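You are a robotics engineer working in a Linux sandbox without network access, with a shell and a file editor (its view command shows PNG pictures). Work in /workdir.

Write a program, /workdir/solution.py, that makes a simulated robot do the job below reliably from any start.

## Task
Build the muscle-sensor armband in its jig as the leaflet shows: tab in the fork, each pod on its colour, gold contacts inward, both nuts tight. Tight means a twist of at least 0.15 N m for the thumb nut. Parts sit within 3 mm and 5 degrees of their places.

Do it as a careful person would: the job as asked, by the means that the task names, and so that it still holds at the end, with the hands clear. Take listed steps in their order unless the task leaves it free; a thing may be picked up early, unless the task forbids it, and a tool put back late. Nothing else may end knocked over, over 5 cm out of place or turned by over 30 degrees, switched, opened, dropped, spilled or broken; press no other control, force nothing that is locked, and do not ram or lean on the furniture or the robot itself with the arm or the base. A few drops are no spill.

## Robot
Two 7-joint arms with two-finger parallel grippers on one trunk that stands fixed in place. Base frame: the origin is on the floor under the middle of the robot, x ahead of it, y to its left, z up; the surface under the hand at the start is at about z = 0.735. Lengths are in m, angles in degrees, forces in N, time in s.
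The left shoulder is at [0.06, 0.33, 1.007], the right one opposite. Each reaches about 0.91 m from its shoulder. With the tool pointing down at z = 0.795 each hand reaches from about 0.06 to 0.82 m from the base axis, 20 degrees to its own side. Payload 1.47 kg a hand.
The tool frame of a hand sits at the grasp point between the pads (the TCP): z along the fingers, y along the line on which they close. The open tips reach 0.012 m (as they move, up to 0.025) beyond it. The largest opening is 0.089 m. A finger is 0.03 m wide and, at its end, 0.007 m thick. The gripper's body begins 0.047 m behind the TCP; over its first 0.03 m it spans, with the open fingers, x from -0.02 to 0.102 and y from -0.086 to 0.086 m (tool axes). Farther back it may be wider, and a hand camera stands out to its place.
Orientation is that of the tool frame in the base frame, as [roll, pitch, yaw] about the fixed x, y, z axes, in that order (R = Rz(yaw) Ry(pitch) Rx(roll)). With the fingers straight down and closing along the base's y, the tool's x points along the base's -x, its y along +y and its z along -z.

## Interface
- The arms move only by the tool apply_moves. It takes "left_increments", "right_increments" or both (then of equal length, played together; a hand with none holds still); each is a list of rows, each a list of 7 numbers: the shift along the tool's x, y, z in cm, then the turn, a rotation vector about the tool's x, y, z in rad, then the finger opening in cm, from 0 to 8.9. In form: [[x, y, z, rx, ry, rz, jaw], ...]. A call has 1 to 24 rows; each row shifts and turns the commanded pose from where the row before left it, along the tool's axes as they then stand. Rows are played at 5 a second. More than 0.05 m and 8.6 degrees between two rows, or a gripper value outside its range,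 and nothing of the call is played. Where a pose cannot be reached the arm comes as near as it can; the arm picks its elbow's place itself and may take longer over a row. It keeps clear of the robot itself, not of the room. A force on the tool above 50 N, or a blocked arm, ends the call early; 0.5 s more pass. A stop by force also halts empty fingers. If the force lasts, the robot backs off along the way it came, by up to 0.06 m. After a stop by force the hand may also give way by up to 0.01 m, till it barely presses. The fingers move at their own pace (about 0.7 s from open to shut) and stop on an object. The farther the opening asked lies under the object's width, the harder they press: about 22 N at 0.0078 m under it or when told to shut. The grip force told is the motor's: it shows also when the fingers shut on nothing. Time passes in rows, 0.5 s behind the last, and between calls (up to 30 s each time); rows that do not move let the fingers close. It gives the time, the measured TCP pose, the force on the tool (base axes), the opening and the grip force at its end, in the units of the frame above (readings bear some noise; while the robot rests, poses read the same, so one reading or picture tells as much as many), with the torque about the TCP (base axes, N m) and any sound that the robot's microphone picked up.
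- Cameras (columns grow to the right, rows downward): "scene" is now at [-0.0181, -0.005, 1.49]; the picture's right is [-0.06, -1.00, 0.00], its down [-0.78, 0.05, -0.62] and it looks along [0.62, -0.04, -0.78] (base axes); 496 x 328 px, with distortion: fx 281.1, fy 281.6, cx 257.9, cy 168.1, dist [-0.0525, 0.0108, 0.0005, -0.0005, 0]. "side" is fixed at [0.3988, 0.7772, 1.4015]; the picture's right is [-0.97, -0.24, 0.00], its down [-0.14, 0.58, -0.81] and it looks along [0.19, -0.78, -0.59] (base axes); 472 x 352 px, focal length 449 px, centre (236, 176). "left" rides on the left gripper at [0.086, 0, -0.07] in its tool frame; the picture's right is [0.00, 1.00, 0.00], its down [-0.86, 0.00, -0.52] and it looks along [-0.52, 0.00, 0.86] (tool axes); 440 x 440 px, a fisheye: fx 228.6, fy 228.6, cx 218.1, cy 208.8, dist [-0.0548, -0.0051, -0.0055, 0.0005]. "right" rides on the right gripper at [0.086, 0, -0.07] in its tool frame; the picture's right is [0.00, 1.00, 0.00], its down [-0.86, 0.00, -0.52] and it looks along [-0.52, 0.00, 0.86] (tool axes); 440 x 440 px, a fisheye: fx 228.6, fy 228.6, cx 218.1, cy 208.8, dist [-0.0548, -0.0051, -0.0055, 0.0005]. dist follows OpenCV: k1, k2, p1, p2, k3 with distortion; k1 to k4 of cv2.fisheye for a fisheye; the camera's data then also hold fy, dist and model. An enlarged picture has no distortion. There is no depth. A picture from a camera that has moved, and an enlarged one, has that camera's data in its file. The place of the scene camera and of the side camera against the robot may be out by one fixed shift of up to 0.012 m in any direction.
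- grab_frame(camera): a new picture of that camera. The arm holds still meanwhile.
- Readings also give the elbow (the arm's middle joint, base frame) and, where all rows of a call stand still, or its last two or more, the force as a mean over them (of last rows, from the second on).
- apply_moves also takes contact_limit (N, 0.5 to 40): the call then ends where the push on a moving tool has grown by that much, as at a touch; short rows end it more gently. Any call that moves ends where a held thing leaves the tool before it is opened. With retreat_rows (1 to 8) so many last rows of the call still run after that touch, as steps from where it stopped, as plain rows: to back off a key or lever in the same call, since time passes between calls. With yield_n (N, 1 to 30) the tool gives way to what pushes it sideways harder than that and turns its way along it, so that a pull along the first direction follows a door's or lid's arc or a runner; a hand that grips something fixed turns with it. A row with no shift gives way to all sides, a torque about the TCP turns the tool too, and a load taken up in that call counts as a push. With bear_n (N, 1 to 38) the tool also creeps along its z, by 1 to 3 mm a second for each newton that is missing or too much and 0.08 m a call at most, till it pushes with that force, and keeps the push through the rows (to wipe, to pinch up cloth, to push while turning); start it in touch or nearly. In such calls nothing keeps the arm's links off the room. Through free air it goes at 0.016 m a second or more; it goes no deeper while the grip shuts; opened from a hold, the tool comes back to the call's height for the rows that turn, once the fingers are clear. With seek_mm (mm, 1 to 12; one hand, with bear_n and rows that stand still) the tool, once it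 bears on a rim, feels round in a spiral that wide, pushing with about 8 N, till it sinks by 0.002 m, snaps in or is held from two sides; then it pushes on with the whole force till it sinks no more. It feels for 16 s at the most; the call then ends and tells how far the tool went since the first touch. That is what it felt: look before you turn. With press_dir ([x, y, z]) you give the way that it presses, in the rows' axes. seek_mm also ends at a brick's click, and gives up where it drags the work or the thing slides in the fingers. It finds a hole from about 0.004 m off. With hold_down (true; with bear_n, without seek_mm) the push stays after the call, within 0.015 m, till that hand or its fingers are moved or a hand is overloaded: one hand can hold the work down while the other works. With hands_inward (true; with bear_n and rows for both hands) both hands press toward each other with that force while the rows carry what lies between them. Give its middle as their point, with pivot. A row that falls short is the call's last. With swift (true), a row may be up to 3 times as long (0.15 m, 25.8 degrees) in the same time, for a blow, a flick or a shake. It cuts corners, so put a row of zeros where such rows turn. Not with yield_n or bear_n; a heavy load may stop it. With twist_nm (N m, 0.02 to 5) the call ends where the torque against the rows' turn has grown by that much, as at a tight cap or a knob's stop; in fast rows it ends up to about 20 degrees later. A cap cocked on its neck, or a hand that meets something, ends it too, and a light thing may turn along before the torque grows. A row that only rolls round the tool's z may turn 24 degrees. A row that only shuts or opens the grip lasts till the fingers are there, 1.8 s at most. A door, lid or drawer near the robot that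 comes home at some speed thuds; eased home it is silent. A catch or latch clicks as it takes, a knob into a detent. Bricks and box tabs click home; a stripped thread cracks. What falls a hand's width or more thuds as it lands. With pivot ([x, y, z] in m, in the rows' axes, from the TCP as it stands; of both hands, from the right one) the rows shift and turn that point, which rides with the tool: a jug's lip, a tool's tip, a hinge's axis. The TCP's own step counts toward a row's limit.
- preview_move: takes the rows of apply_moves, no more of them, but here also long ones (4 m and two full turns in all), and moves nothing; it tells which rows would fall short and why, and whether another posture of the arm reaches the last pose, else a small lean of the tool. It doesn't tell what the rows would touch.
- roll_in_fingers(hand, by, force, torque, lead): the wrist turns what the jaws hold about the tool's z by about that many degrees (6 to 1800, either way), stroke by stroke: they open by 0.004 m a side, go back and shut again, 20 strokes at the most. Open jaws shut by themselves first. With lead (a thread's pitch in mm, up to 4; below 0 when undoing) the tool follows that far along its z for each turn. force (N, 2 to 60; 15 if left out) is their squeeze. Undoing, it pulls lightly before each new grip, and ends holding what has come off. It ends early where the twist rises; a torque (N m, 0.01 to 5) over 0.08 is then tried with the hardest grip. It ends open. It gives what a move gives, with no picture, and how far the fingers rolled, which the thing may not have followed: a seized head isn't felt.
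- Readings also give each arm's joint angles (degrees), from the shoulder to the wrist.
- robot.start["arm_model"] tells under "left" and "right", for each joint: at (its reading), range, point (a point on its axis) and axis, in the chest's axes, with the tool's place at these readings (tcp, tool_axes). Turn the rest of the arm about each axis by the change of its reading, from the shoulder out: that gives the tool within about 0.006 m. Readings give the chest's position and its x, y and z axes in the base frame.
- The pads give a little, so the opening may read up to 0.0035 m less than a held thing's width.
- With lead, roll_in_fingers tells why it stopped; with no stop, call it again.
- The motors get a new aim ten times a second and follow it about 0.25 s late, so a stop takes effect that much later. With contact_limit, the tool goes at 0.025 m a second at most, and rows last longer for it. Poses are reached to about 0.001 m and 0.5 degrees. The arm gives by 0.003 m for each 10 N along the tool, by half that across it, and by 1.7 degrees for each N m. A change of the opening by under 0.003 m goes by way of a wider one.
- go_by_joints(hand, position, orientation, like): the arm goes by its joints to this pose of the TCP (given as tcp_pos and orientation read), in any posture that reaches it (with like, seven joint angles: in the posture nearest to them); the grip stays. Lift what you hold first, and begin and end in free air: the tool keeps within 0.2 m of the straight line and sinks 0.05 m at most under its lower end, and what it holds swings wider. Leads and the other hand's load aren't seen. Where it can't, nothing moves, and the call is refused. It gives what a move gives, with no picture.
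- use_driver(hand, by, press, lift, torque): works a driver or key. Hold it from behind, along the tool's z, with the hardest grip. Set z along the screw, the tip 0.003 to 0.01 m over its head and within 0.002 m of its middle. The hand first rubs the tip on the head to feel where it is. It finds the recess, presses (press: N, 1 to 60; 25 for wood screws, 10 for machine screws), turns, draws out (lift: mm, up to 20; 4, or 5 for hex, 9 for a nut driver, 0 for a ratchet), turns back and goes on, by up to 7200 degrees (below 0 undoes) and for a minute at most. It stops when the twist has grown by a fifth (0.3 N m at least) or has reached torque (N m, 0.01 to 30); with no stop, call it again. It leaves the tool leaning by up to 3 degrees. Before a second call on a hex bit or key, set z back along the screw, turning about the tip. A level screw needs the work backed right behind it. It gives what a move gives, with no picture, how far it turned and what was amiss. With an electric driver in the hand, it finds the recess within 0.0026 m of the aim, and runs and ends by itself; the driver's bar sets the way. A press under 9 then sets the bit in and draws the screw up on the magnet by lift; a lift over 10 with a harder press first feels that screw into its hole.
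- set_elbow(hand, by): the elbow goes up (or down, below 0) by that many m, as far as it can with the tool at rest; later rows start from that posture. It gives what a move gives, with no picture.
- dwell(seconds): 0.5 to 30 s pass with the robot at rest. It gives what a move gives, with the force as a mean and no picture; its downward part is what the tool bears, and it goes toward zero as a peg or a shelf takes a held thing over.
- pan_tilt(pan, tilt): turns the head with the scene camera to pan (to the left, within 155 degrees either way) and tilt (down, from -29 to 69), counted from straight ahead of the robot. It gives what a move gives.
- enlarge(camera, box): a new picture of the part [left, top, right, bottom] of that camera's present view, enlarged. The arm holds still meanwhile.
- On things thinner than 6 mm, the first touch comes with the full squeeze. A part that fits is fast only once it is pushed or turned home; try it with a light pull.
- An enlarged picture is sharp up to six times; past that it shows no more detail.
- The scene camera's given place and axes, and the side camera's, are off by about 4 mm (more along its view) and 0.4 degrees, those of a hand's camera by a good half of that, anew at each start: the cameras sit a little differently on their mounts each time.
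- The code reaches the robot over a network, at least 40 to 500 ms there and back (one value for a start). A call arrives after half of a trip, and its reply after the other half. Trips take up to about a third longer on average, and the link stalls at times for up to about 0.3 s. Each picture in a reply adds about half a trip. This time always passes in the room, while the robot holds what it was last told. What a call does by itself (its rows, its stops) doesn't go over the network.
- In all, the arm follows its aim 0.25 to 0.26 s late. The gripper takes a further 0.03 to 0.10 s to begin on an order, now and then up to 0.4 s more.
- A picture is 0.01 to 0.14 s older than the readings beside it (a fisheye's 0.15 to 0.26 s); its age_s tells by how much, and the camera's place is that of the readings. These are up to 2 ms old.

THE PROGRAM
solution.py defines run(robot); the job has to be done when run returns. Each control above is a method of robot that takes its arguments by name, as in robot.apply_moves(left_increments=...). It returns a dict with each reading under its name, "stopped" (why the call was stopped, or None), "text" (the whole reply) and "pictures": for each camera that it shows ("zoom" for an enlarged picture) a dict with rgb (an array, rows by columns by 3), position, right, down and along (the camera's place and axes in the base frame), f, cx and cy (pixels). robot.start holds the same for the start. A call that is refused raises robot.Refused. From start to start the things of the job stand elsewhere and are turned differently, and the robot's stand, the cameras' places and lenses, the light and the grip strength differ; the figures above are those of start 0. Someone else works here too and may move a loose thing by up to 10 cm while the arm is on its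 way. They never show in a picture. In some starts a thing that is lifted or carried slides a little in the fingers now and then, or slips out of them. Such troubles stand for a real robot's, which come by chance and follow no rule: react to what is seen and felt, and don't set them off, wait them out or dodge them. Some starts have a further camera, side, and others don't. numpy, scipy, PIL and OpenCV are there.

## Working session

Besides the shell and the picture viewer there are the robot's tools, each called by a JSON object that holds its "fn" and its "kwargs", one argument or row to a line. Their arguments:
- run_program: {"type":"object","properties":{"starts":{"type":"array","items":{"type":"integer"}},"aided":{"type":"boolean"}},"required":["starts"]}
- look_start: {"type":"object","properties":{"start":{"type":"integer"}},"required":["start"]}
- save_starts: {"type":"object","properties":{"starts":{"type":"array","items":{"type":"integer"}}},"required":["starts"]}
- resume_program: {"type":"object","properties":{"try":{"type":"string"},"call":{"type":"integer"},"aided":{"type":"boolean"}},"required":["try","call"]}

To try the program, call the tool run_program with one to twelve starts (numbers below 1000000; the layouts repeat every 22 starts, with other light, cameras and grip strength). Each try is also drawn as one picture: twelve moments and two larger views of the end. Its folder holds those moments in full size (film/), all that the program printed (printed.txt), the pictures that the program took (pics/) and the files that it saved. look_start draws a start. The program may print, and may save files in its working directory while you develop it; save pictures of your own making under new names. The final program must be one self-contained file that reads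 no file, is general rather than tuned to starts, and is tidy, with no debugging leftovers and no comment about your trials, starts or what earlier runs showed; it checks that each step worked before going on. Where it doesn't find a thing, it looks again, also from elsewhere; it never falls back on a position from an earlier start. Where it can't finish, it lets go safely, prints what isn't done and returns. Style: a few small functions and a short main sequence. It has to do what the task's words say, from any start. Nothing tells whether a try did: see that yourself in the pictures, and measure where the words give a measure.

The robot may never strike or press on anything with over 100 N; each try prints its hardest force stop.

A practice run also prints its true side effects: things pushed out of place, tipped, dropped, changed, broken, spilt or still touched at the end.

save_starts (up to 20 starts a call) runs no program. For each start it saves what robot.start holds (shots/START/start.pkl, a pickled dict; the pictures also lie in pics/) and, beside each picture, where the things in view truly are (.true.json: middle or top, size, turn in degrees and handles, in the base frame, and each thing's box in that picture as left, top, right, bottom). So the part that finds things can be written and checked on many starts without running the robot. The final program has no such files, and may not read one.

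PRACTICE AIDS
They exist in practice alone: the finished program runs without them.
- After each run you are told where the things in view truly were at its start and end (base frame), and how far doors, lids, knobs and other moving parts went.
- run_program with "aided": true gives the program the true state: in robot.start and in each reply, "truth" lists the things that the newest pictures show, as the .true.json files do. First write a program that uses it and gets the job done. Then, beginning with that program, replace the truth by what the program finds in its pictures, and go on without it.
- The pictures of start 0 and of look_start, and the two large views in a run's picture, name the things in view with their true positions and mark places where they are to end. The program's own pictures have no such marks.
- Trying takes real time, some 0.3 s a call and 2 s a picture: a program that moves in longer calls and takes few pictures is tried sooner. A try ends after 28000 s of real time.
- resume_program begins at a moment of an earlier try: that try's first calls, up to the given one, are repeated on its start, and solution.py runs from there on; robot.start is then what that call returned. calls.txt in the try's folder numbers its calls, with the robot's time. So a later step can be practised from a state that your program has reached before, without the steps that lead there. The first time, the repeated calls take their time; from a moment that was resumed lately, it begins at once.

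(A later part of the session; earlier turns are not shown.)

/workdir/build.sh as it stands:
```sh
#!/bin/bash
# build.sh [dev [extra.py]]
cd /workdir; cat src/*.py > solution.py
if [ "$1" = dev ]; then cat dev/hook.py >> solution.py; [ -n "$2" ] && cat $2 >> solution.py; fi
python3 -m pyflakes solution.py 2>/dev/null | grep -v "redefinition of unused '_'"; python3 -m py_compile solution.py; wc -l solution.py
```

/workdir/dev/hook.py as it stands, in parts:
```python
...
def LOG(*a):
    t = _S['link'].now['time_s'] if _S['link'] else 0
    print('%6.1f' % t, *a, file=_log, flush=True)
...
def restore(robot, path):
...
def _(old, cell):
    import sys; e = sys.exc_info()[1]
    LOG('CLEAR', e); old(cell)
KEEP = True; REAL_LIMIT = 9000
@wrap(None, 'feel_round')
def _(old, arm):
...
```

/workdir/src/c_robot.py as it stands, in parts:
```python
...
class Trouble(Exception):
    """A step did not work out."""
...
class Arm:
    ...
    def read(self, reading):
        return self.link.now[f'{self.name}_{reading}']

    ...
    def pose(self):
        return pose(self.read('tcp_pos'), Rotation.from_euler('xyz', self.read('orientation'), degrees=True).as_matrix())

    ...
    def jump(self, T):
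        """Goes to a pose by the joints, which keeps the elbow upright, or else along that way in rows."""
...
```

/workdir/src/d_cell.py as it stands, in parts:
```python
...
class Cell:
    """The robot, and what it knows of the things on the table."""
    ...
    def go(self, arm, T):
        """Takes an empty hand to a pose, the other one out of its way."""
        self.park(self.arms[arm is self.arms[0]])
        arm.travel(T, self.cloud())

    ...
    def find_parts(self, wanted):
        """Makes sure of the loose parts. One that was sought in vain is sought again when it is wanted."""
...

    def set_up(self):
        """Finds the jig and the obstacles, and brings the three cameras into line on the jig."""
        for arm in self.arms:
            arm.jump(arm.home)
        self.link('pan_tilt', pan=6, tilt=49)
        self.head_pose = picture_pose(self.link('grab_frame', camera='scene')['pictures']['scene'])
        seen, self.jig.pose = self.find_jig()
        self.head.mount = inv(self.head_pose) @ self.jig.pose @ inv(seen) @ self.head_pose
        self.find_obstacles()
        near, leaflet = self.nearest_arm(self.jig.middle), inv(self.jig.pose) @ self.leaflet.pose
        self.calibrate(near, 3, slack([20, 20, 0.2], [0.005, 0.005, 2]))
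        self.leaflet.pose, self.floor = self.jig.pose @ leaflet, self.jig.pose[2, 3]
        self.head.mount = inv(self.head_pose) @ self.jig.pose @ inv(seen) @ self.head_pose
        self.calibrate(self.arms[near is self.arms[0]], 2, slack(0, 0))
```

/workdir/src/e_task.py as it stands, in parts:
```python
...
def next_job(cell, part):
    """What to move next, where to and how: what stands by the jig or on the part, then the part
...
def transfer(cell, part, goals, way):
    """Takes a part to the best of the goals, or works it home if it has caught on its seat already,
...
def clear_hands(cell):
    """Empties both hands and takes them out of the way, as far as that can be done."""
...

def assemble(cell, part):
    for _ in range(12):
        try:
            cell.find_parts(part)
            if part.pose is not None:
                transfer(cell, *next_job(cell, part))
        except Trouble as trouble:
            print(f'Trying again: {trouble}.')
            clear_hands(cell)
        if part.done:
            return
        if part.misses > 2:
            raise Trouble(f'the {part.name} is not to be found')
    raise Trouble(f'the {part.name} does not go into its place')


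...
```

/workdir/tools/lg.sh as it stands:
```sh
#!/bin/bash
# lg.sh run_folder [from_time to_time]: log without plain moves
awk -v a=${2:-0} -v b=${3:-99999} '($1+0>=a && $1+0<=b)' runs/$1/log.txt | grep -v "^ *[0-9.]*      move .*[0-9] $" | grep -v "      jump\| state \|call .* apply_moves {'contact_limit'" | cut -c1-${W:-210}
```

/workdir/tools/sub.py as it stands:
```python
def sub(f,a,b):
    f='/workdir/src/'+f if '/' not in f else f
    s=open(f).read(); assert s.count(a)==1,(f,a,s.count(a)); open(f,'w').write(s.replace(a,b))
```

View /workdir/v/a.jpg

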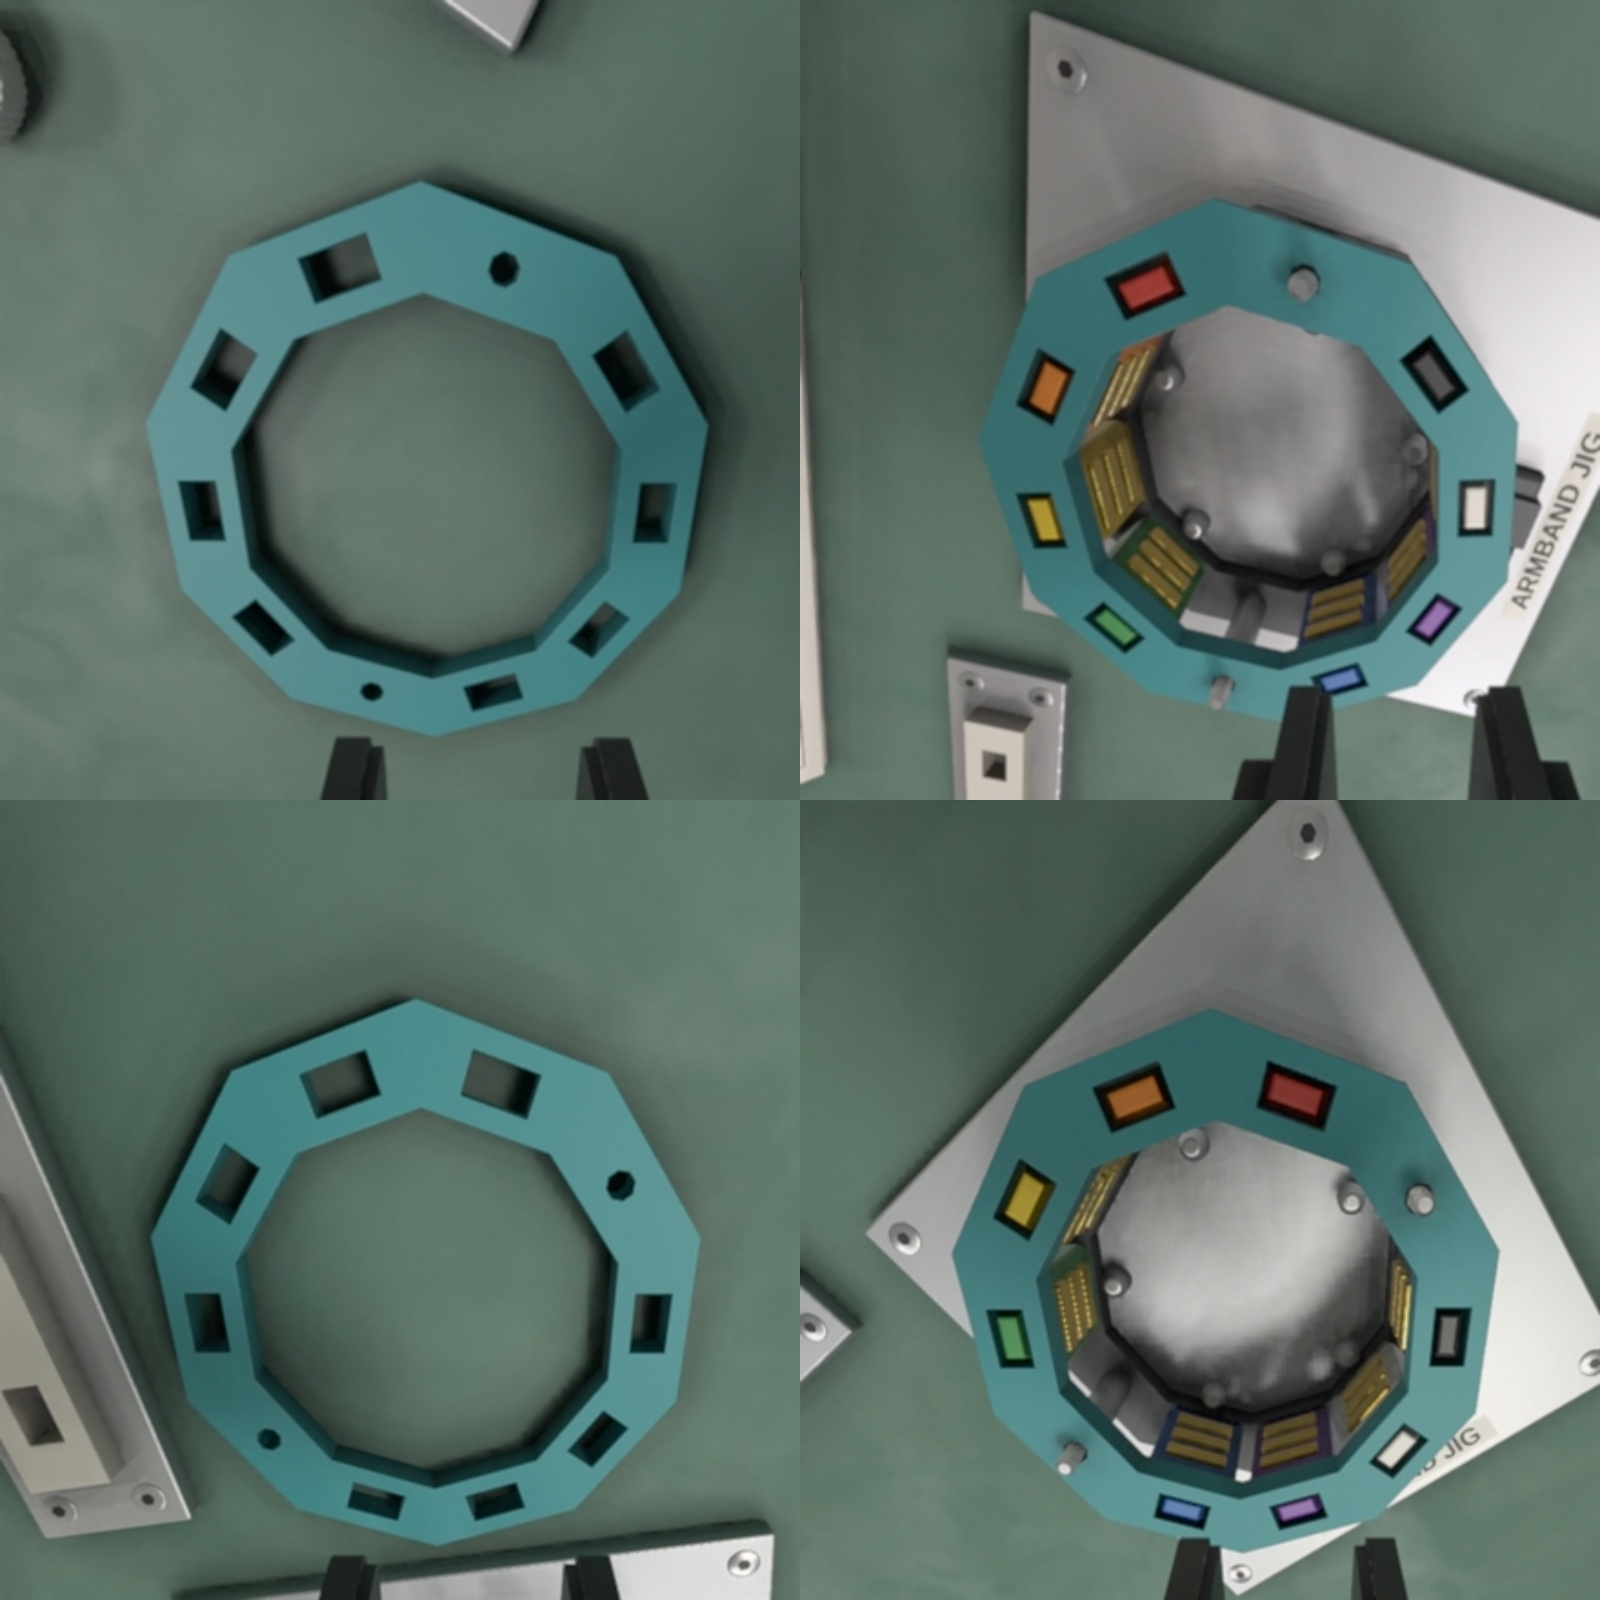

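```bash
cd /workdir && cat > dev/x9.py <<'E'

_lower = lower
def lower(arm, T, entry): return _lower(arm, pose([0.002, -0.001, 0]) @ T, entry)
def run(robot):
    cell = restore(robot, '/workdir/runs/017_start7/state_0641.pkl')
    cell.link.now.update(robot.start)
    try:
        for part in cell.parts[-2:]: assemble(cell, part)
        print('built')
    except Trouble as e: print('gave up', e)
    except Exception: print(_tb.format_exc())
    clear_hands(cell)
E
./build.sh dev dev/x9.py
```

```text
1584 solution.py
```

{"fn": "resume_program", "kwargs": {
  "try": "017_start7",
  "call": 641,
  "aided": true
}}

```text
start 7: the program ran to its end; ended at 1916 s after 82 calls; force stops 0; side effects: none; picture: runs/024_start7/film.png
truly, at the start (base frame, m): pod ring middle [0.527, 0.248, 0.768], turned -129.0 degrees; top ring middle [0.47, -0.148, 0.74], turned -130.0 degrees; sensor pod middle [0.665, 0.245, 0.762], turned -26.0 degrees; sensor pod middle [0.667, -0.326, 0.762], turned -81.0 degrees; sensor pod middle [0.613, 0.029, 0.77], turned 8.0 degrees; sensor pod middle [0.707, -0.018, 0.77], turned -172.0 degrees; sensor pod middle [0.422, -0.175, 0.772], turned 176.0 degrees; sensor pod middle [0.765, 0.041, 0.762], turned 71.0 degrees; sensor pod middle [0.651, -0.009, 0.77], turned -167.0 degrees; sensor pod middle [0.593, -0.025, 0.77], turned 9.0 degrees; thumb nut middle [0.615, -0.301, 0.742], turned -176.0 degrees; thumb nut middle [0.664, -0.154, 0.742], turned -162.0 degrees
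truly, at the end (base frame, m): pod ring middle [0.647, 0.0, 0.776], turned -89.0 degrees; top ring middle [0.655, 0.001, 0.794], turned -90.0 degrees; sensor pod middle [0.686, -0.041, 0.771], turned 36.0 degrees; sensor pod middle [0.705, -0.015, 0.771], turned 73.0 degrees; sensor pod middle [0.705, 0.017, 0.771], turned 108.0 degrees; sensor pod middle [0.685, 0.043, 0.771], turned 144.0 degrees; sensor pod middle [0.624, 0.043, 0.771], turned -144.0 degrees; sensor pod middle [0.605, 0.016, 0.771], turned -108.0 degrees; sensor pod middle [0.606, -0.016, 0.771], turned -72.0 degrees; sensor pod middle [0.625, -0.042, 0.771], turned -36.0 degrees; thumb nut middle [0.656, -0.052, 0.806], turned 147.0 degrees; thumb nut middle [0.655, 0.054, 0.806], turned -64.0 degrees
built
```

```bash
cd /workdir; W=330 tools/lg.sh 024_start7
```

```text
1458.3 survey o001 real 11 total 12 cpu 3 rss 153
1458.3   plan first nut ('right', '(0.0 0.0 29.0|yaw 30.0 tilt 0.0)', 0.0218, '(616.0 -300.9 763.9|yaw -14.8 tilt 0.0)') real 6.3
1458.3 TRANSFER first nut seat (616.0 -300.9 734.9|yaw -44.8 tilt 0.0)
1477.4   inspect first nut True o002 g0.78 m65 (615.2 -300.7 735.5|yaw 30.1 tilt 0.3) d[-0.8  0.2  0.6] r[ 0.3  0.2 75. ] truth-mid [-0.2 -0.3 -0.5] tilt 0 yaw -176.0 real 11
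1477.4   plan first nut ('right', '(0.0 0.0 29.0|yaw -30.0 tilt 0.0)', 0.0218, '(615.4 -300.7 764.5|yaw 0.1 tilt 0.3)') real 5.0
1499.0   measure first nut o003 g0.66 m51 (657.2 -53.2 823.1|yaw 29.6 tilt 0.6) in tool d[ 1.4  0.3 -0.8] r[ 0.1  0.6 -0. ] truth-mid [-1.2  0.2 -1.1] tilt 0 yaw -177.0
1506.1      move 666 right 2 {'step': 0.001, 'contact_limit': 4} (657.5 -53.4 837.2|yaw -0.4 tilt 0.8) d[ 0.7  0.5 10.7] r[-0.1  0.1 -0. ] F [-0.3, 0.2, 1.5] gap 21.4 28.0 ey -0.23 q3 0 q7 25 STOP
1506.1   lower: sunk 4.3 left 8.7 d[0.7 0.5 8.7] r[-0.1  0.1 -0. ]
1515.2    call 667 apply_moves {'bear_n': 4, 'seek_mm': 4} stopped: stopped in row 1 (right hand): it sank and bears again, or is held from two sides; the commanded pose is now the measured one | right joints allow a turn about the tool's z of: [170.0, -220.0] / the right tool went since the first touch: [-0.0029, 0.0001, -0.004
1515.2      move 667 right 1 {'bear_n': 4, 'seek_mm': 4} (654.9 -53.3 832.8|yaw 0.1 tilt 1.1) d[-1.9  0.6 -4.4] r[-0.3  0.3  0.5] F [1.1, 1.3, 0.9] gap 21.4 27.7 ey -0.23 q3 0 q7 25 STOP
1515.2   felt: sunk 4.4
1516.8      move 668 right 1 {'step': 0.001, 'contact_limit': 4} (655.0 -52.9 832.7|yaw 0.1 tilt 1.1) d[0.1 0.4 7.2] r[-0.1 -0.   0. ] F [1.0, 0.1, 0.2] gap 21.4 27.9 ey -0.23 q3 0 q7 25 STOP
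1516.8   pushed: left 4.2
1577.9    call 669 roll_in_fingers {'hand': 'right', 'by': 1800, 'force': 15, 'torque': 0.25, 'lead': 0.8} stopped: None | fingers rolled: 1050.0 / strokes: 7
1645.5    call 670 roll_in_fingers {'hand': 'right', 'by': 1800, 'force': 15, 'torque': 0.25, 'lead': 0.8} stopped: None | fingers rolled: 1080.0 / strokes: 7
1669.6    call 671 roll_in_fingers {'hand': 'right', 'by': 1800, 'force': 15, 'torque': 0.25, 'lead': 0.8} stopped: the twist at the wrist rose to the torque asked for | fingers rolled: 62.0 / strokes: 2 / stopped: the twist at the wrist rose to the torque asked for
1678.2   inspect first nut True o004 g0.88 m78 (655.7 -52.9 799.8|yaw -91.8 tilt 0.4) d[ 0.2  0.  -0.2] r[  -0.1    0.3 -121.4] truth-mid [-0.7 -0.  -0.8] tilt 0 yaw 146.0 real 12
1678.2 RESULT first nut done (655.7 -52.9 799.8|yaw -91.8 tilt 0.4)
1685.8 survey o005 real 12 total 383 cpu 26 rss 190
1685.8   plan second nut ('right', '(0.0 0.0 29.0|yaw 90.0 tilt 0.0)', 0.0218, '(665.4 -154.0 763.9|yaw 15.0 tilt 0.0)') real 3.9
1685.8 TRANSFER second nut seat (665.4 -154.0 734.9|yaw -75.0 tilt 0.0)
1702.0   inspect second nut True o006 g0.81 m70 (664.7 -153.9 735.4|yaw -135.3 tilt 0.5) d[-0.7  0.1  0.5] r[ -0.2   0.5 -60.3] truth-mid [-0.8 -0.1 -0.4] tilt 0 yaw -162.0 real 10
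1702.0   plan second nut ('right', '(0.0 0.0 29.0|yaw 150.0 tilt 0.0)', 0.0218, '(665.0 -153.9 764.4|yaw 14.7 tilt 0.5)') real 3.5
1721.8   measure second nut o007 g0.81 m66 (656.9 52.9 822.2|yaw -120.2 tilt 1.2) in tool d[0.1 0.4 0.4] r[ 0.1  0.5 -0.1] truth-mid [-0.8  0.2 -1.2] tilt 1 yaw -148.0
1728.1   measure second nut o008 g0.89 m77 (656.4 52.7 821.9|yaw -30.3 tilt 0.3) in tool d[-0.3  0.2  0.2] r[-0.1  0.2 -0.2] truth-mid [-0.4 -0.7 -0.9] tilt 0 yaw -58.0
1733.0   measure second nut o009 g0.91 m79 (656.3 52.8 821.9|yaw -0.1 tilt 0.4) in tool d[-0.2 -0.1  0.4] r[ 0.1  0.2 -0.3] truth-mid [ 0.6  0.2 -0.9] tilt 0 yaw -28.0
1740.2      move 709 right 2 {'step': 0.001, 'contact_limit': 4} (657.5 53.1 838.0|yaw 149.3 tilt 1.0) d[ 0.1  0.6 10.6] r[-0.1 -0.2  0. ] F [-0.1, 0.2, -0.1] gap 21.1 28.0 ey -0.18 q3 2 q7 -116 STOP
1740.2   lower: sunk 4.4 left 8.6 d[0.1 0.6 8.6] r[-0.1 -0.2  0. ]
1751.6    call 710 apply_moves {'bear_n': 4, 'seek_mm': 4} stopped: stopped in row 1 (right hand): it sank and bears again, or is held from two sides; the commanded pose is now the measured one | right joints allow a turn about the tool's z of: [300.0, -60.0] / the right tool went since the first touch: [-0.0033, 0.0013, -0.0043
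1751.6      move 710 right 1 {'bear_n': 4, 'seek_mm': 4} (654.5 54.4 833.8|yaw 149.8 tilt 0.9) d[-2.9  1.9 -4.2] r[-0.4  0.4  0.5] F [-0.2, -1.5, 0.2] gap 21.1 27.9 ey -0.18 q3 2 q7 -116 STOP
1751.6   felt: sunk 4.2
1753.5      move 711 right 1 {'step': 0.001, 'contact_limit': 4} (654.5 54.4 833.8|yaw 149.8 tilt 0.8) d[0.  0.  7.4] r[ 0.1 -0.1  0. ] F [-0.7, -0.7, 0.7] gap 21.1 28.1 ey -0.18 q3 2 q7 -116 STOP
1753.5   pushed: left 4.4
1815.4    call 712 roll_in_fingers {'hand': 'right', 'by': 1800, 'force': 15, 'torque': 0.25, 'lead': 0.8} stopped: None | fingers rolled: 1180.0 / strokes: 7
1874.8    call 713 roll_in_fingers {'hand': 'right', 'by': 1800, 'force': 15, 'torque': 0.25, 'lead': 0.8} stopped: None | fingers rolled: 900.0 / strokes: 6
1898.6    call 714 roll_in_fingers {'hand': 'right', 'by': 1800, 'force': 15, 'torque': 0.25, 'lead': 0.8} stopped: the twist at the wrist rose to the torque asked for | fingers rolled: 108.0 / strokes: 3 / stopped: the twist at the wrist rose to the torque asked for
1906.7   inspect second nut True o010 g0.81 m68 (655.7 53.1 799.9|yaw 44.7 tilt 0.2) d[-0.4  0.1  0. ] r[-0.1  0.1 45.1] truth-mid [-0.7  0.9 -0.9] tilt 0 yaw -64.0 real 12
1906.7 RESULT second nut done (655.7 53.1 799.9|yaw 44.7 tilt 0.2)
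1906.7 CLEAR None
```

```bash
cd /workdir && python3 - <<'E'
exec(open('/workdir/tools/sub.py').read())
s=open('src/e_task.py').read()
s=s[:s.index('def assemble(cell, part):')]+'''def attempt(step, cell, *arguments):
    """Does a step and tells whether it went through. If not, it clears the hands for another go."""
    try:
        step(cell, *arguments)
        return True
    except Exception as trouble:
        print(f'A step failed: {trouble}.')
        clear_hands(cell)
        return False


def advance(cell, part):
    """Takes the part, or something that is in its way, one move farther."""
    cell.find_parts(part)
    if part.pose is None:
        raise Trouble(f'the {part.name} is not to be found')
    transfer(cell, *next_job(cell, part))


def assemble(cell, part):
    """Works on a part till it is seen in its place. Tells whether it is."""
    for _ in range(12):
        if not part.done and part.misses < 3:
            attempt(advance, cell, part)
    return part.done


def run(robot):
    cell = Cell(robot)
    ready = any(attempt(Cell.set_up, cell, pan, tilt) for pan, tilt in ((6, 49), (0, 52), (12, 46)))
    built = ready and all(assemble(cell, part) for part in cell.parts)
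    clear_hands(cell)
    print('The armband is built.' if built else f'Not done: {", ".join(p.name for p in cell.parts if not p.done)}.')
'''
open('src/e_task.py','w').write(s)
sub('d_cell.py','''    def set_up(self):
        """Finds the jig and the obstacles, and brings the three cameras into line on the jig."""
        for arm in self.arms:
            arm.jump(arm.home)
        self.link('pan_tilt', pan=6, tilt=49)
''','''    def set_up(self, pan, tilt):
        """Turns the head, finds the jig and the obstacles, and brings the three cameras into line on the jig."""
        for arm in self.arms:
            arm.jump(arm.home)
            arm.camera.mount = self.head.mount = np.eye(4)
        self.link('pan_tilt', pan=pan, tilt=tilt)
''')
sub('dev/hook.py','''    LOG('CLEAR', e); old(cell)''','''    LOG('CLEAR', e)
    if e is not None and not isinstance(e, Trouble): LOG('BUG', _tb.format_exc())
    old(cell)''')
E
sed -n 60,80p tools/mock.py; ./build.sh dev; OMP_NUM_THREADS=1 timeout 550 python3 tools/mock.py 9 2>&1 | tail -30
```

```text
    robot,cell=setup(s); print('start',s,cell.jig.pose[:3,3],[len(list(cell.poses_to_look_from(a,cell.jig.middle,0.27))) for a in cell.arms])
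    try:
        for p in cell.parts: assemble(cell,p)
    except Trouble as e: print('FAIL',e)
    print('time',robot.t); sys.stdout.flush()
1582 solution.py
wall -0.55 clutter 2145
start 9 [0.654 0.    0.735] [27, 27]
  blue pod    [0.653 0.009] -> [ 0.49 -0.11] right w26 gtilt 0 tilt 0 c0.0  1.1s
  red pod     [ 0.694 -0.045] -> [0.458 0.034] right w26 gtilt 0 tilt 0 c0.0  1.1s
  pod ring    [0.626 0.227] -> SEAT left  w18 gtilt 0 tilt 0 c0.0  0.6s
  green pod   [0.511 0.095] -> SEAT left  w17 gtilt 0 tilt 0 c0.0  1.4s
  yellow pod  [ 0.887 -0.293] -> [ 0.43  -0.054] right w17 gtilt 30 tilt 30 c0.0  2.1s
  yellow pod  [ 0.43  -0.054] -> SEAT left  w17 gtilt 0 tilt 0 c1.3  3.8s
  orange pod  [ 0.677 -0.229] -> SEAT right w17 gtilt 0 tilt 0 c1.3  2.1s
  red pod     [0.458 0.034] -> SEAT right w17 gtilt 0 tilt 0 c1.3  2.7s
  black pod   [ 0.41  -0.203] -> SEAT right w17 gtilt 0 tilt 0 c0.0  1.2s
  white pod   [0.651 0.383] -> SEAT left  w17 gtilt 0 tilt 0 c1.3  1.5s
  purple pod  [0.5   0.147] -> SEAT left  w17 gtilt 0 tilt 0 c1.3  1.8s
  blue pod    [ 0.49 -0.11] -> SEAT right w17 gtilt 0 tilt 0 c1.3  2.3s
  top ring    [ 0.636 -0.202] -> SEAT right w18 gtilt 0 tilt 0 c0.0  0.8s
  first nut   [ 0.505 -0.033] -> SEAT right w22 gtilt 0 tilt 0 c0.0  7.8s
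  second nut  [ 0.513 -0.25 ] -> SEAT right w22 gtilt 0 tilt 0 c0.0  5.4s
time 442.39999999999145
```

```bash
cd /workdir && ls && wc -l src/*.py && cat build.sh && cat src/e_task.py
```

```text
__pycache__
build.sh
dev
pics
runs
shots
solution.py
src
src_v2
src_v3
src_v4
start0
tools
v
  258 src/a_geometry.py
  295 src/b_vision.py
  207 src/c_robot.py
  336 src/d_cell.py
  326 src/e_task.py
 1422 total
#!/bin/bash
# build.sh [dev [extra.py]]
cd /workdir; cat src/*.py > solution.py
if [ "$1" = dev ]; then cat dev/hook.py >> solution.py; [ -n "$2" ] && cat $2 >> solution.py; fi
python3 -m pyflakes solution.py 2>/dev/null | grep -v "redefinition of unused '_'"; python3 -m py_compile solution.py; wc -l solution.py


# ---------------------------------------------------------------- planning

def effort(cell, arm, T, gap, cloud, floor, lean, pivot, bound):
    """What a pose of the hand costs, and that pose leaned outward as far as the arm's reach needs."""
    axis, boxes = unit(np.cross(T[:3, 3] - arm.shoulder, Z)), hand_boxes(gap)
    for degrees in range(lean + 1):
        P = turned(T, about(axis, degrees), pivot)
        if min(arm.spare(P), arm.spare(raised(P, 0.06))) > 0:
            tilt, (mm, turning) = angle(P[:3, 2], -Z), distance(arm.aim, P)
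            cost = tilt / 8 + degrees + mm / 300 + turning / 150
            room = clearance(boxes, P, cloud) if cost < bound and tilt < 65 and lowest(boxes, P) > floor + 0.001 else 0
            if room > 0.0003:
                cost += 0.012 / (room + 0.0005) + 100 * (0.02 - clearance(boxes, P, cell.clutter))
                q = arm.posture(P) if cost < bound else None
                if q is not None and arm.posture(hover(cell, arm, P @ pose(-0.07 * Z), boxes)) is not None:
                    return cost + max(0, abs(q[6]) - 2.4) * 10, P
            break
    return np.inf, None


def best_goal(cell, arm, part, grip, goals, bound=np.inf):
    """The cheapest goal for a part held in this grip: its cost, the goal and the hand's pose there."""
    best, cloud = (bound, None, None), cell.cloud(part)
    askew = part.screwed and (angle(grip.pose[:3, 2], -Z) > 4 or np.linalg.norm(grip.pose[:2, 3]) > 0.003)
    for goal in goals:
        if goal.cost < best[0] and not (askew and goal.seat):
            cost, T = effort(cell, arm, goal.pose @ grip.pose, grip.width + 0.005, cloud, cell.floor, goal.lean,
                             goal.pose[:3, 3], best[0] - goal.cost)
            if goal.cost + cost < best[0]:
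                best = goal.cost + cost, goal, T
    return best


def plan(cell, part, goals):
    """The way (arm, grip and the hand's pose) that takes the part to one of the goals most easily."""
    cloud, floor, best = cell.cloud(), part.cloud[:, 2].min(), (np.inf, None)
    cheapest = min(goal.cost for goal in goals)
    grips = sorted(part.grips, key=lambda grip: grip.cost + angle((part.pose @ grip.pose)[:3, 2], -Z) / 8)
    for grip, arm in itertools.product(grips, cell.arms):
        cost, T = effort(cell, arm, part.pose @ grip.pose, grip.width + 0.011, cloud, floor, 4, part.middle,
                         best[0] - grip.cost - cheapest)
        if T is not None:
            rest, goal, _ = best_goal(cell, arm, part, grip, goals, best[0] - cost - grip.cost)
            if goal is not None:
                best = grip.cost + cost + rest, (arm, grip, T)
    return best[1]


def seat_goals(cell, part):
    return [Goal(T, 0, part.lean, True) for T in cell.seats(part)]


def spare_place(cell, part):
    """A free patch of the table, away from its edge and within reach of both hands."""
    grid, table = table_map(cell.overview, 'table')
    free = np.uint8(cv2.blur(table, (3, 3)) > 0.5)
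    u, v = np.round((cell.cloud(part)[:, :2] - grid[0, 0, :2]) / 0.004).astype(int).T
    free[v.clip(0, len(free) - 1), u.clip(0, free.shape[1] - 1)] = free[:, 0] = 0
    room = cv2.distanceTransform(free, cv2.DIST_L2, 5) * 0.004 - part.shape.radius
    room = np.minimum(room, np.linalg.norm(grid - cell.jig.middle, axis=2) - 0.1 - part.shape.radius)
    off = np.linalg.norm((grid[..., :2] - [0.5, cell.jig.middle[1] / 2]) * [1.5, 0.5], axis=2)
    return grid.reshape(-1, 3)[(6 * np.minimum(room, 0.04) - off).argmax()]


def spare_goals(cell, part):
    """Poses on the spare place: upright if that can be, else with the top toward the robot. A nut is
    so low that tilted fingers may have to let it go just above the table."""
    poses = resting(part.shape, spare_place(cell, part), cell.floor, part.rests, range(0, 360, 45))
    return [Goal(raised(T, drop), 50 + 0.6 * angle(T[:3, 2], Z) + angle(T[:3, 2], -X) / 5 + 1500 * drop, 0, False)
            for drop in ((0, 0.0065, 0.011) if part.screwed else (0,)) for T in poses]


def gap_between(a, b):
    return cKDTree(a[:, :2]).query(b[::3, :2])[0].min()


def next_job(cell, part):
    """What to move next, where to and how: what stands by the jig or on the part, then the part
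    itself, then what keeps the hands from these."""
    base = carry(cell.jig.pose, np.r_[disc(20, 0), disc(65, 0, sides=40), rect(16, 17, 0, y=-72.5)] / 1000)
    others = [p for p in cell.parts if p is not part and not p.done and p.pose is not None]
    first = [p for p in others if gap_between(base, p.cloud) < 0.025 and not (p.screwed and part.screwed)
             or gap_between(part.cloud, p.cloud) < 0.003 and p.small and p.middle[2] > part.pose[2, 3] + 0.004]
    wanted = [*sorted(first, key=lambda p: p.middle[0]), part]
    for mover in wanted + [p for p in others if any(gap_between(w.cloud, p.cloud) < 0.05 for w in wanted)]:
        goals = seat_goals(cell, part) * (mover is part) + spare_goals(cell, mover)
        way = plan(cell, mover, goals)
        if way:
            return mover, goals, way
    cell.confirm(part)
    raise Trouble(f'no grip on the {part.name} is free')


# ---------------------------------------------------------------- handling

def hover(cell, arm, T, boxes):
    """The pose above this one in which the boxes pass over everything on the table."""
    return arm.within_reach(raised(T, max(0, cell.floor + 0.087 - lowest(boxes, T))))


def approach(cell, arm, grip, T):
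    """Takes a hand to above a pose, ready to grip there."""
    cell.go(arm, hover(cell, arm, T @ pose(-0.07 * Z), hand_boxes(grip.width)))
    arm.jaw = grip.width + 0.011


def pick(cell, part, goals):
    """Grips the part. Returns the arm and its grip."""
    way = plan(cell, part, goals)
    if way is None:
        raise Trouble(f'no grip on the {part.name} is free')
    arm, grip, T = way
    approach(cell, *way)
    arm.move(arm.within_reach(T @ pose(-0.05 * Z)), step=0.01)
    arm.correct()
    if not arm.move(T, step=0.004, contact_limit=5):
        raise Trouble(f'the hand met something on its way to the {part.name}')
    arm.set_jaw(0)
    check_hold(arm, part, grip)
    return arm, grip


def load_box(part, hand):
    points = carry(inv(hand), part.shape.cloud)
    return np.array([np.c_[points.min(0), points.max(0)]])


def check_hold(arm, part, grip):
    if not (arm.holds_something() and -0.004 < arm.read('finger_gap') - grip.width < 0.003):
        raise Trouble(f'the {part.name} is not in the fingers')


def measure(cell, arm, part, grip):
    """The grip as the hand's camera shows it, for the part may have slid in the fingers."""
    tool, shape, blockers = arm.pose, part.shape, cell.blockers(part)
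    part.pose, play = tool @ inv(grip.pose), slack([4, 1.5, 4], [0.5, 3, 0.5], tool[:3, :3])
    views = [arm.look(part.surroundings(0.008))]
    guesses = [pose(slid * tool[:3, 2]) @ turned(part.pose, about(tool[:3, 1], a), carry(tool, 0.018 * Z))
               for a in range(-30, 31, 5) for slid in (0, 0.006)]
    match = locate(views, shape, guesses, 0.008, play, blockers, also=[part.pose])
    check_hold(arm, part, grip)
    if match.grade < POOR:
        raise Trouble(f'the {part.name} has moved too far in the fingers')
    held = inv(tool) @ way_round(views, shape, match, shape.flips[:1], play, blockers, 6).pose
    centred = pose(-(held @ grip.pose)[1, 3] * Y) @ held
    part.pose = tool @ centred
    return grip._replace(pose=inv(centred))


def bring(cell, arm, part, grip, goals):
    """Carries the part to above the best goal that it can reach. Returns that goal, the hand's
    pose in it and the grip."""
    lifted = raised(arm.aim, 0.015)
    arm.move(lifted, hover(cell, arm, lifted, load_box(part, grip.pose)), step=0.015)
    for trip in range(5):
        arm.load = part, inv(grip.pose)
        check_hold(arm, part, grip)
        _, goal, T = best_goal(cell, arm, part, grip, goals)
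        if goal is None:
            raise Trouble(f'the {part.name} cannot be set down as it is held')
        above = hover(cell, arm, T, load_box(part, grip.pose))
        if trip and max(distance(arm.aim, above)) < 15:
            arm.move(above)
            return goal, T, grip
        arm.travel(above, cell.cloud(part), load_box(part, grip.pose))
        grip = measure(cell, arm, part, grip)
    raise Trouble(f'the {part.name} does not get to its place')


def lower(arm, T, entry):
    """Goes down from so high above a pose to that pose, or to a touch. Tells how far it sank."""
    start = raised(T, entry)
    if arm.move(raised(arm.aim, max(0, (start - arm.aim)[2, 3])), start, step=0.004, contact_limit=4):
        arm.correct()
        arm.move(start, raised(T, -0.002), step=0.001, contact_limit=4)
    return (start - arm.pose)[2, 3]


def feel_round(arm):
    """Lets a nut that bears on the tip of its stud feel for it in a spiral. Tells how far it sank."""
    before = arm.pose
    arm.move(arm.aim, bear_n=4, seek_mm=4)
    arm.aim = arm.pose
    return (before - arm.pose)[2, 3]


def push_home(arm, part, T):
    """Presses a part that has caught on its seat farther down; a nut is only put to its thread."""
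    left = (arm.pose - T)[2, 3]
    if left > 0.0012:
        arm.move(raised(arm.aim, -left - 0.003), step=0.001, contact_limit=4 if part.screwed else 12)


def insert(arm, part, grip, T):
    """Feels for the seat, tap by tap where it is then most likely to be. Tells whether the part went in."""
    def catches(spot):
        return 1 / (1 + (np.linalg.norm(spots - spot, axis=1) / 0.0015) ** 6)
    spots = np.mgrid[-4:4.1:0.25, -4:4.1:0.25, :1].reshape(3, -1).T / 1000
    chance = np.exp(-(np.linalg.norm(spots, axis=1) / 0.0018) ** 2)
    for _ in range(7):
        sunk = lower(arm, pose(max(spots, key=lambda spot: chance @ catches(spot))) @ T, part.entry)
        if part.screwed and 0.001 < sunk < 0.0057:
            sunk += feel_round(arm)
        check_hold(arm, part, grip)
        if sunk < 0.001:
            break
        if sunk > 0.0057:
            push_home(arm, part, T)
            if part.screwed or (arm.pose - T)[2, 3] < part.entry - 0.0075:
                return True
        chance *= 1 - 0.9 * catches((arm.pose - T)[:3, 3] * [1, 1, 0])
    return False


def set_down(cell, arm, part, grip, goals):
    """Takes the held part to the best goal that it can reach, and returns that goal."""
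    for _ in range(3):
        goal, T, grip = bring(cell, arm, part, grip, goals)
        if insert(arm, part, grip, T) if goal.seat else lower(arm, T, 0.008) > 0.002:
            arm.load = None
            return goal
    raise Trouble(f'the {part.name} does not go down into its place')


def tighten(arm):
    """Turns the nut between the fingers till it resists. Tells whether it did."""
    for _ in range(8):
        reason = arm.link('roll_in_fingers', hand=arm.name, by=1800, force=15, torque=0.25, lead=0.8)['stopped']
        if reason:
            break
    arm.jaw, arm.aim = arm.read('finger_gap'), arm.pose
    return 'twist' in (reason or '')


def let_go(cell, arm):
    """Opens the fingers a little and takes the hand up."""
    if arm.read('grasp_force') > 5:
        arm.set_jaw(arm.read('finger_gap') + 0.005)
    back = arm.within_reach(arm.aim @ pose(-0.04 * Z))
    arm.move(back, hover(cell, arm, back @ pose(-0.03 * Z), hand_boxes(arm.jaw)), step=0.015)


def transfer(cell, part, goals, way):
    """Takes a part to the best of the goals, or works it home if it has caught on its seat already,
    and looks at how it then stands."""
    approach(cell, *way)
    if not cell.inspect(way[0], part):
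        raise Trouble(f'the {part.name} is no longer there')
    caught = [goal for goal in goals if goal.seat and part.sits_at(goal.pose, 0.007)]
    part.done = not part.screwed and any(part.sits_at(goal.pose) for goal in caught)
    if part.done:
        return
    if caught and (part.screwed or part.pushes < 2):
        arm, grip = pick(cell, part, caught)
        goal, part.pushes = caught[0], part.pushes + 1
        push_home(arm, part, goal.pose @ grip.pose)
    else:
        arm, grip = pick(cell, part, goals)
        goal, part.pushes = set_down(cell, arm, part, grip, goals), 0
    fast = goal.seat and (not part.screwed or tighten(arm))
    let_go(cell, arm)
    part.pose = goal.pose
    part.done = cell.inspect(arm, part) and fast and any(map(part.sits_at, cell.seats(part)))


def put_away(cell, arm):
    """After trouble: puts what a hand still holds down on a free patch of the table."""
    (part, held), arm.load = arm.load, None
    if arm.holds_something():
        boxes = np.array([*hand_boxes(arm.read('finger_gap')), *load_box(part, inv(held))])
        T = pose(spare_place(cell, part) - arm.aim[:3, :3] @ held[:3, 3], arm.aim[:3, :3])
        with suppress(Trouble):
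            arm.move(hover(cell, arm, arm.aim, boxes), step=0.015)
            arm.travel(hover(cell, arm, T, boxes), cell.cloud(part), boxes[-1:])
        arm.move(raised(arm.aim, cell.floor - lowest(boxes[:-1], arm.aim)), step=0.002, contact_limit=3)
    part.pose = arm.pose @ held
    part.lose()


def clear_hands(cell):
    """Empties both hands and takes them out of the way, as far as that can be done."""
    for arm in cell.arms:
        if arm.load:
            with suppress(Trouble):
                put_away(cell, arm)
        if max(distance(arm.pose, arm.home)) > 15:
            with suppress(Trouble):
                let_go(cell, arm)
                cell.park(arm)


def attempt(step, cell, *arguments):
    """Does a step and tells whether it went through. If not, it clears the hands for another go."""
    try:
        step(cell, *arguments)
        return True
    except Exception as trouble:
        print(f'A step failed: {trouble}.')
        clear_hands(cell)
        return False


def advance(cell, part):
    """Takes the part, or something that is in its way, one move farther."""
    cell.find_parts(part)
    if part.pose is None:
        raise Trouble(f'the {part.name} is not to be found')
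    transfer(cell, *next_job(cell, part))


def assemble(cell, part):
    """Works on a part till it is seen in its place. Tells whether it is."""
    for _ in range(12):
        if not part.done and part.misses < 3:
            attempt(advance, cell, part)
    return part.done


def run(robot):
    cell = Cell(robot)
    ready = any(attempt(Cell.set_up, cell, pan, tilt) for pan, tilt in ((6, 49), (0, 52), (12, 46)))
    built = ready and all(assemble(cell, part) for part in cell.parts)
    clear_hands(cell)
    print('The armband is built.' if built else f'Not done: {", ".join(p.name for p in cell.parts if not p.done)}.')
```

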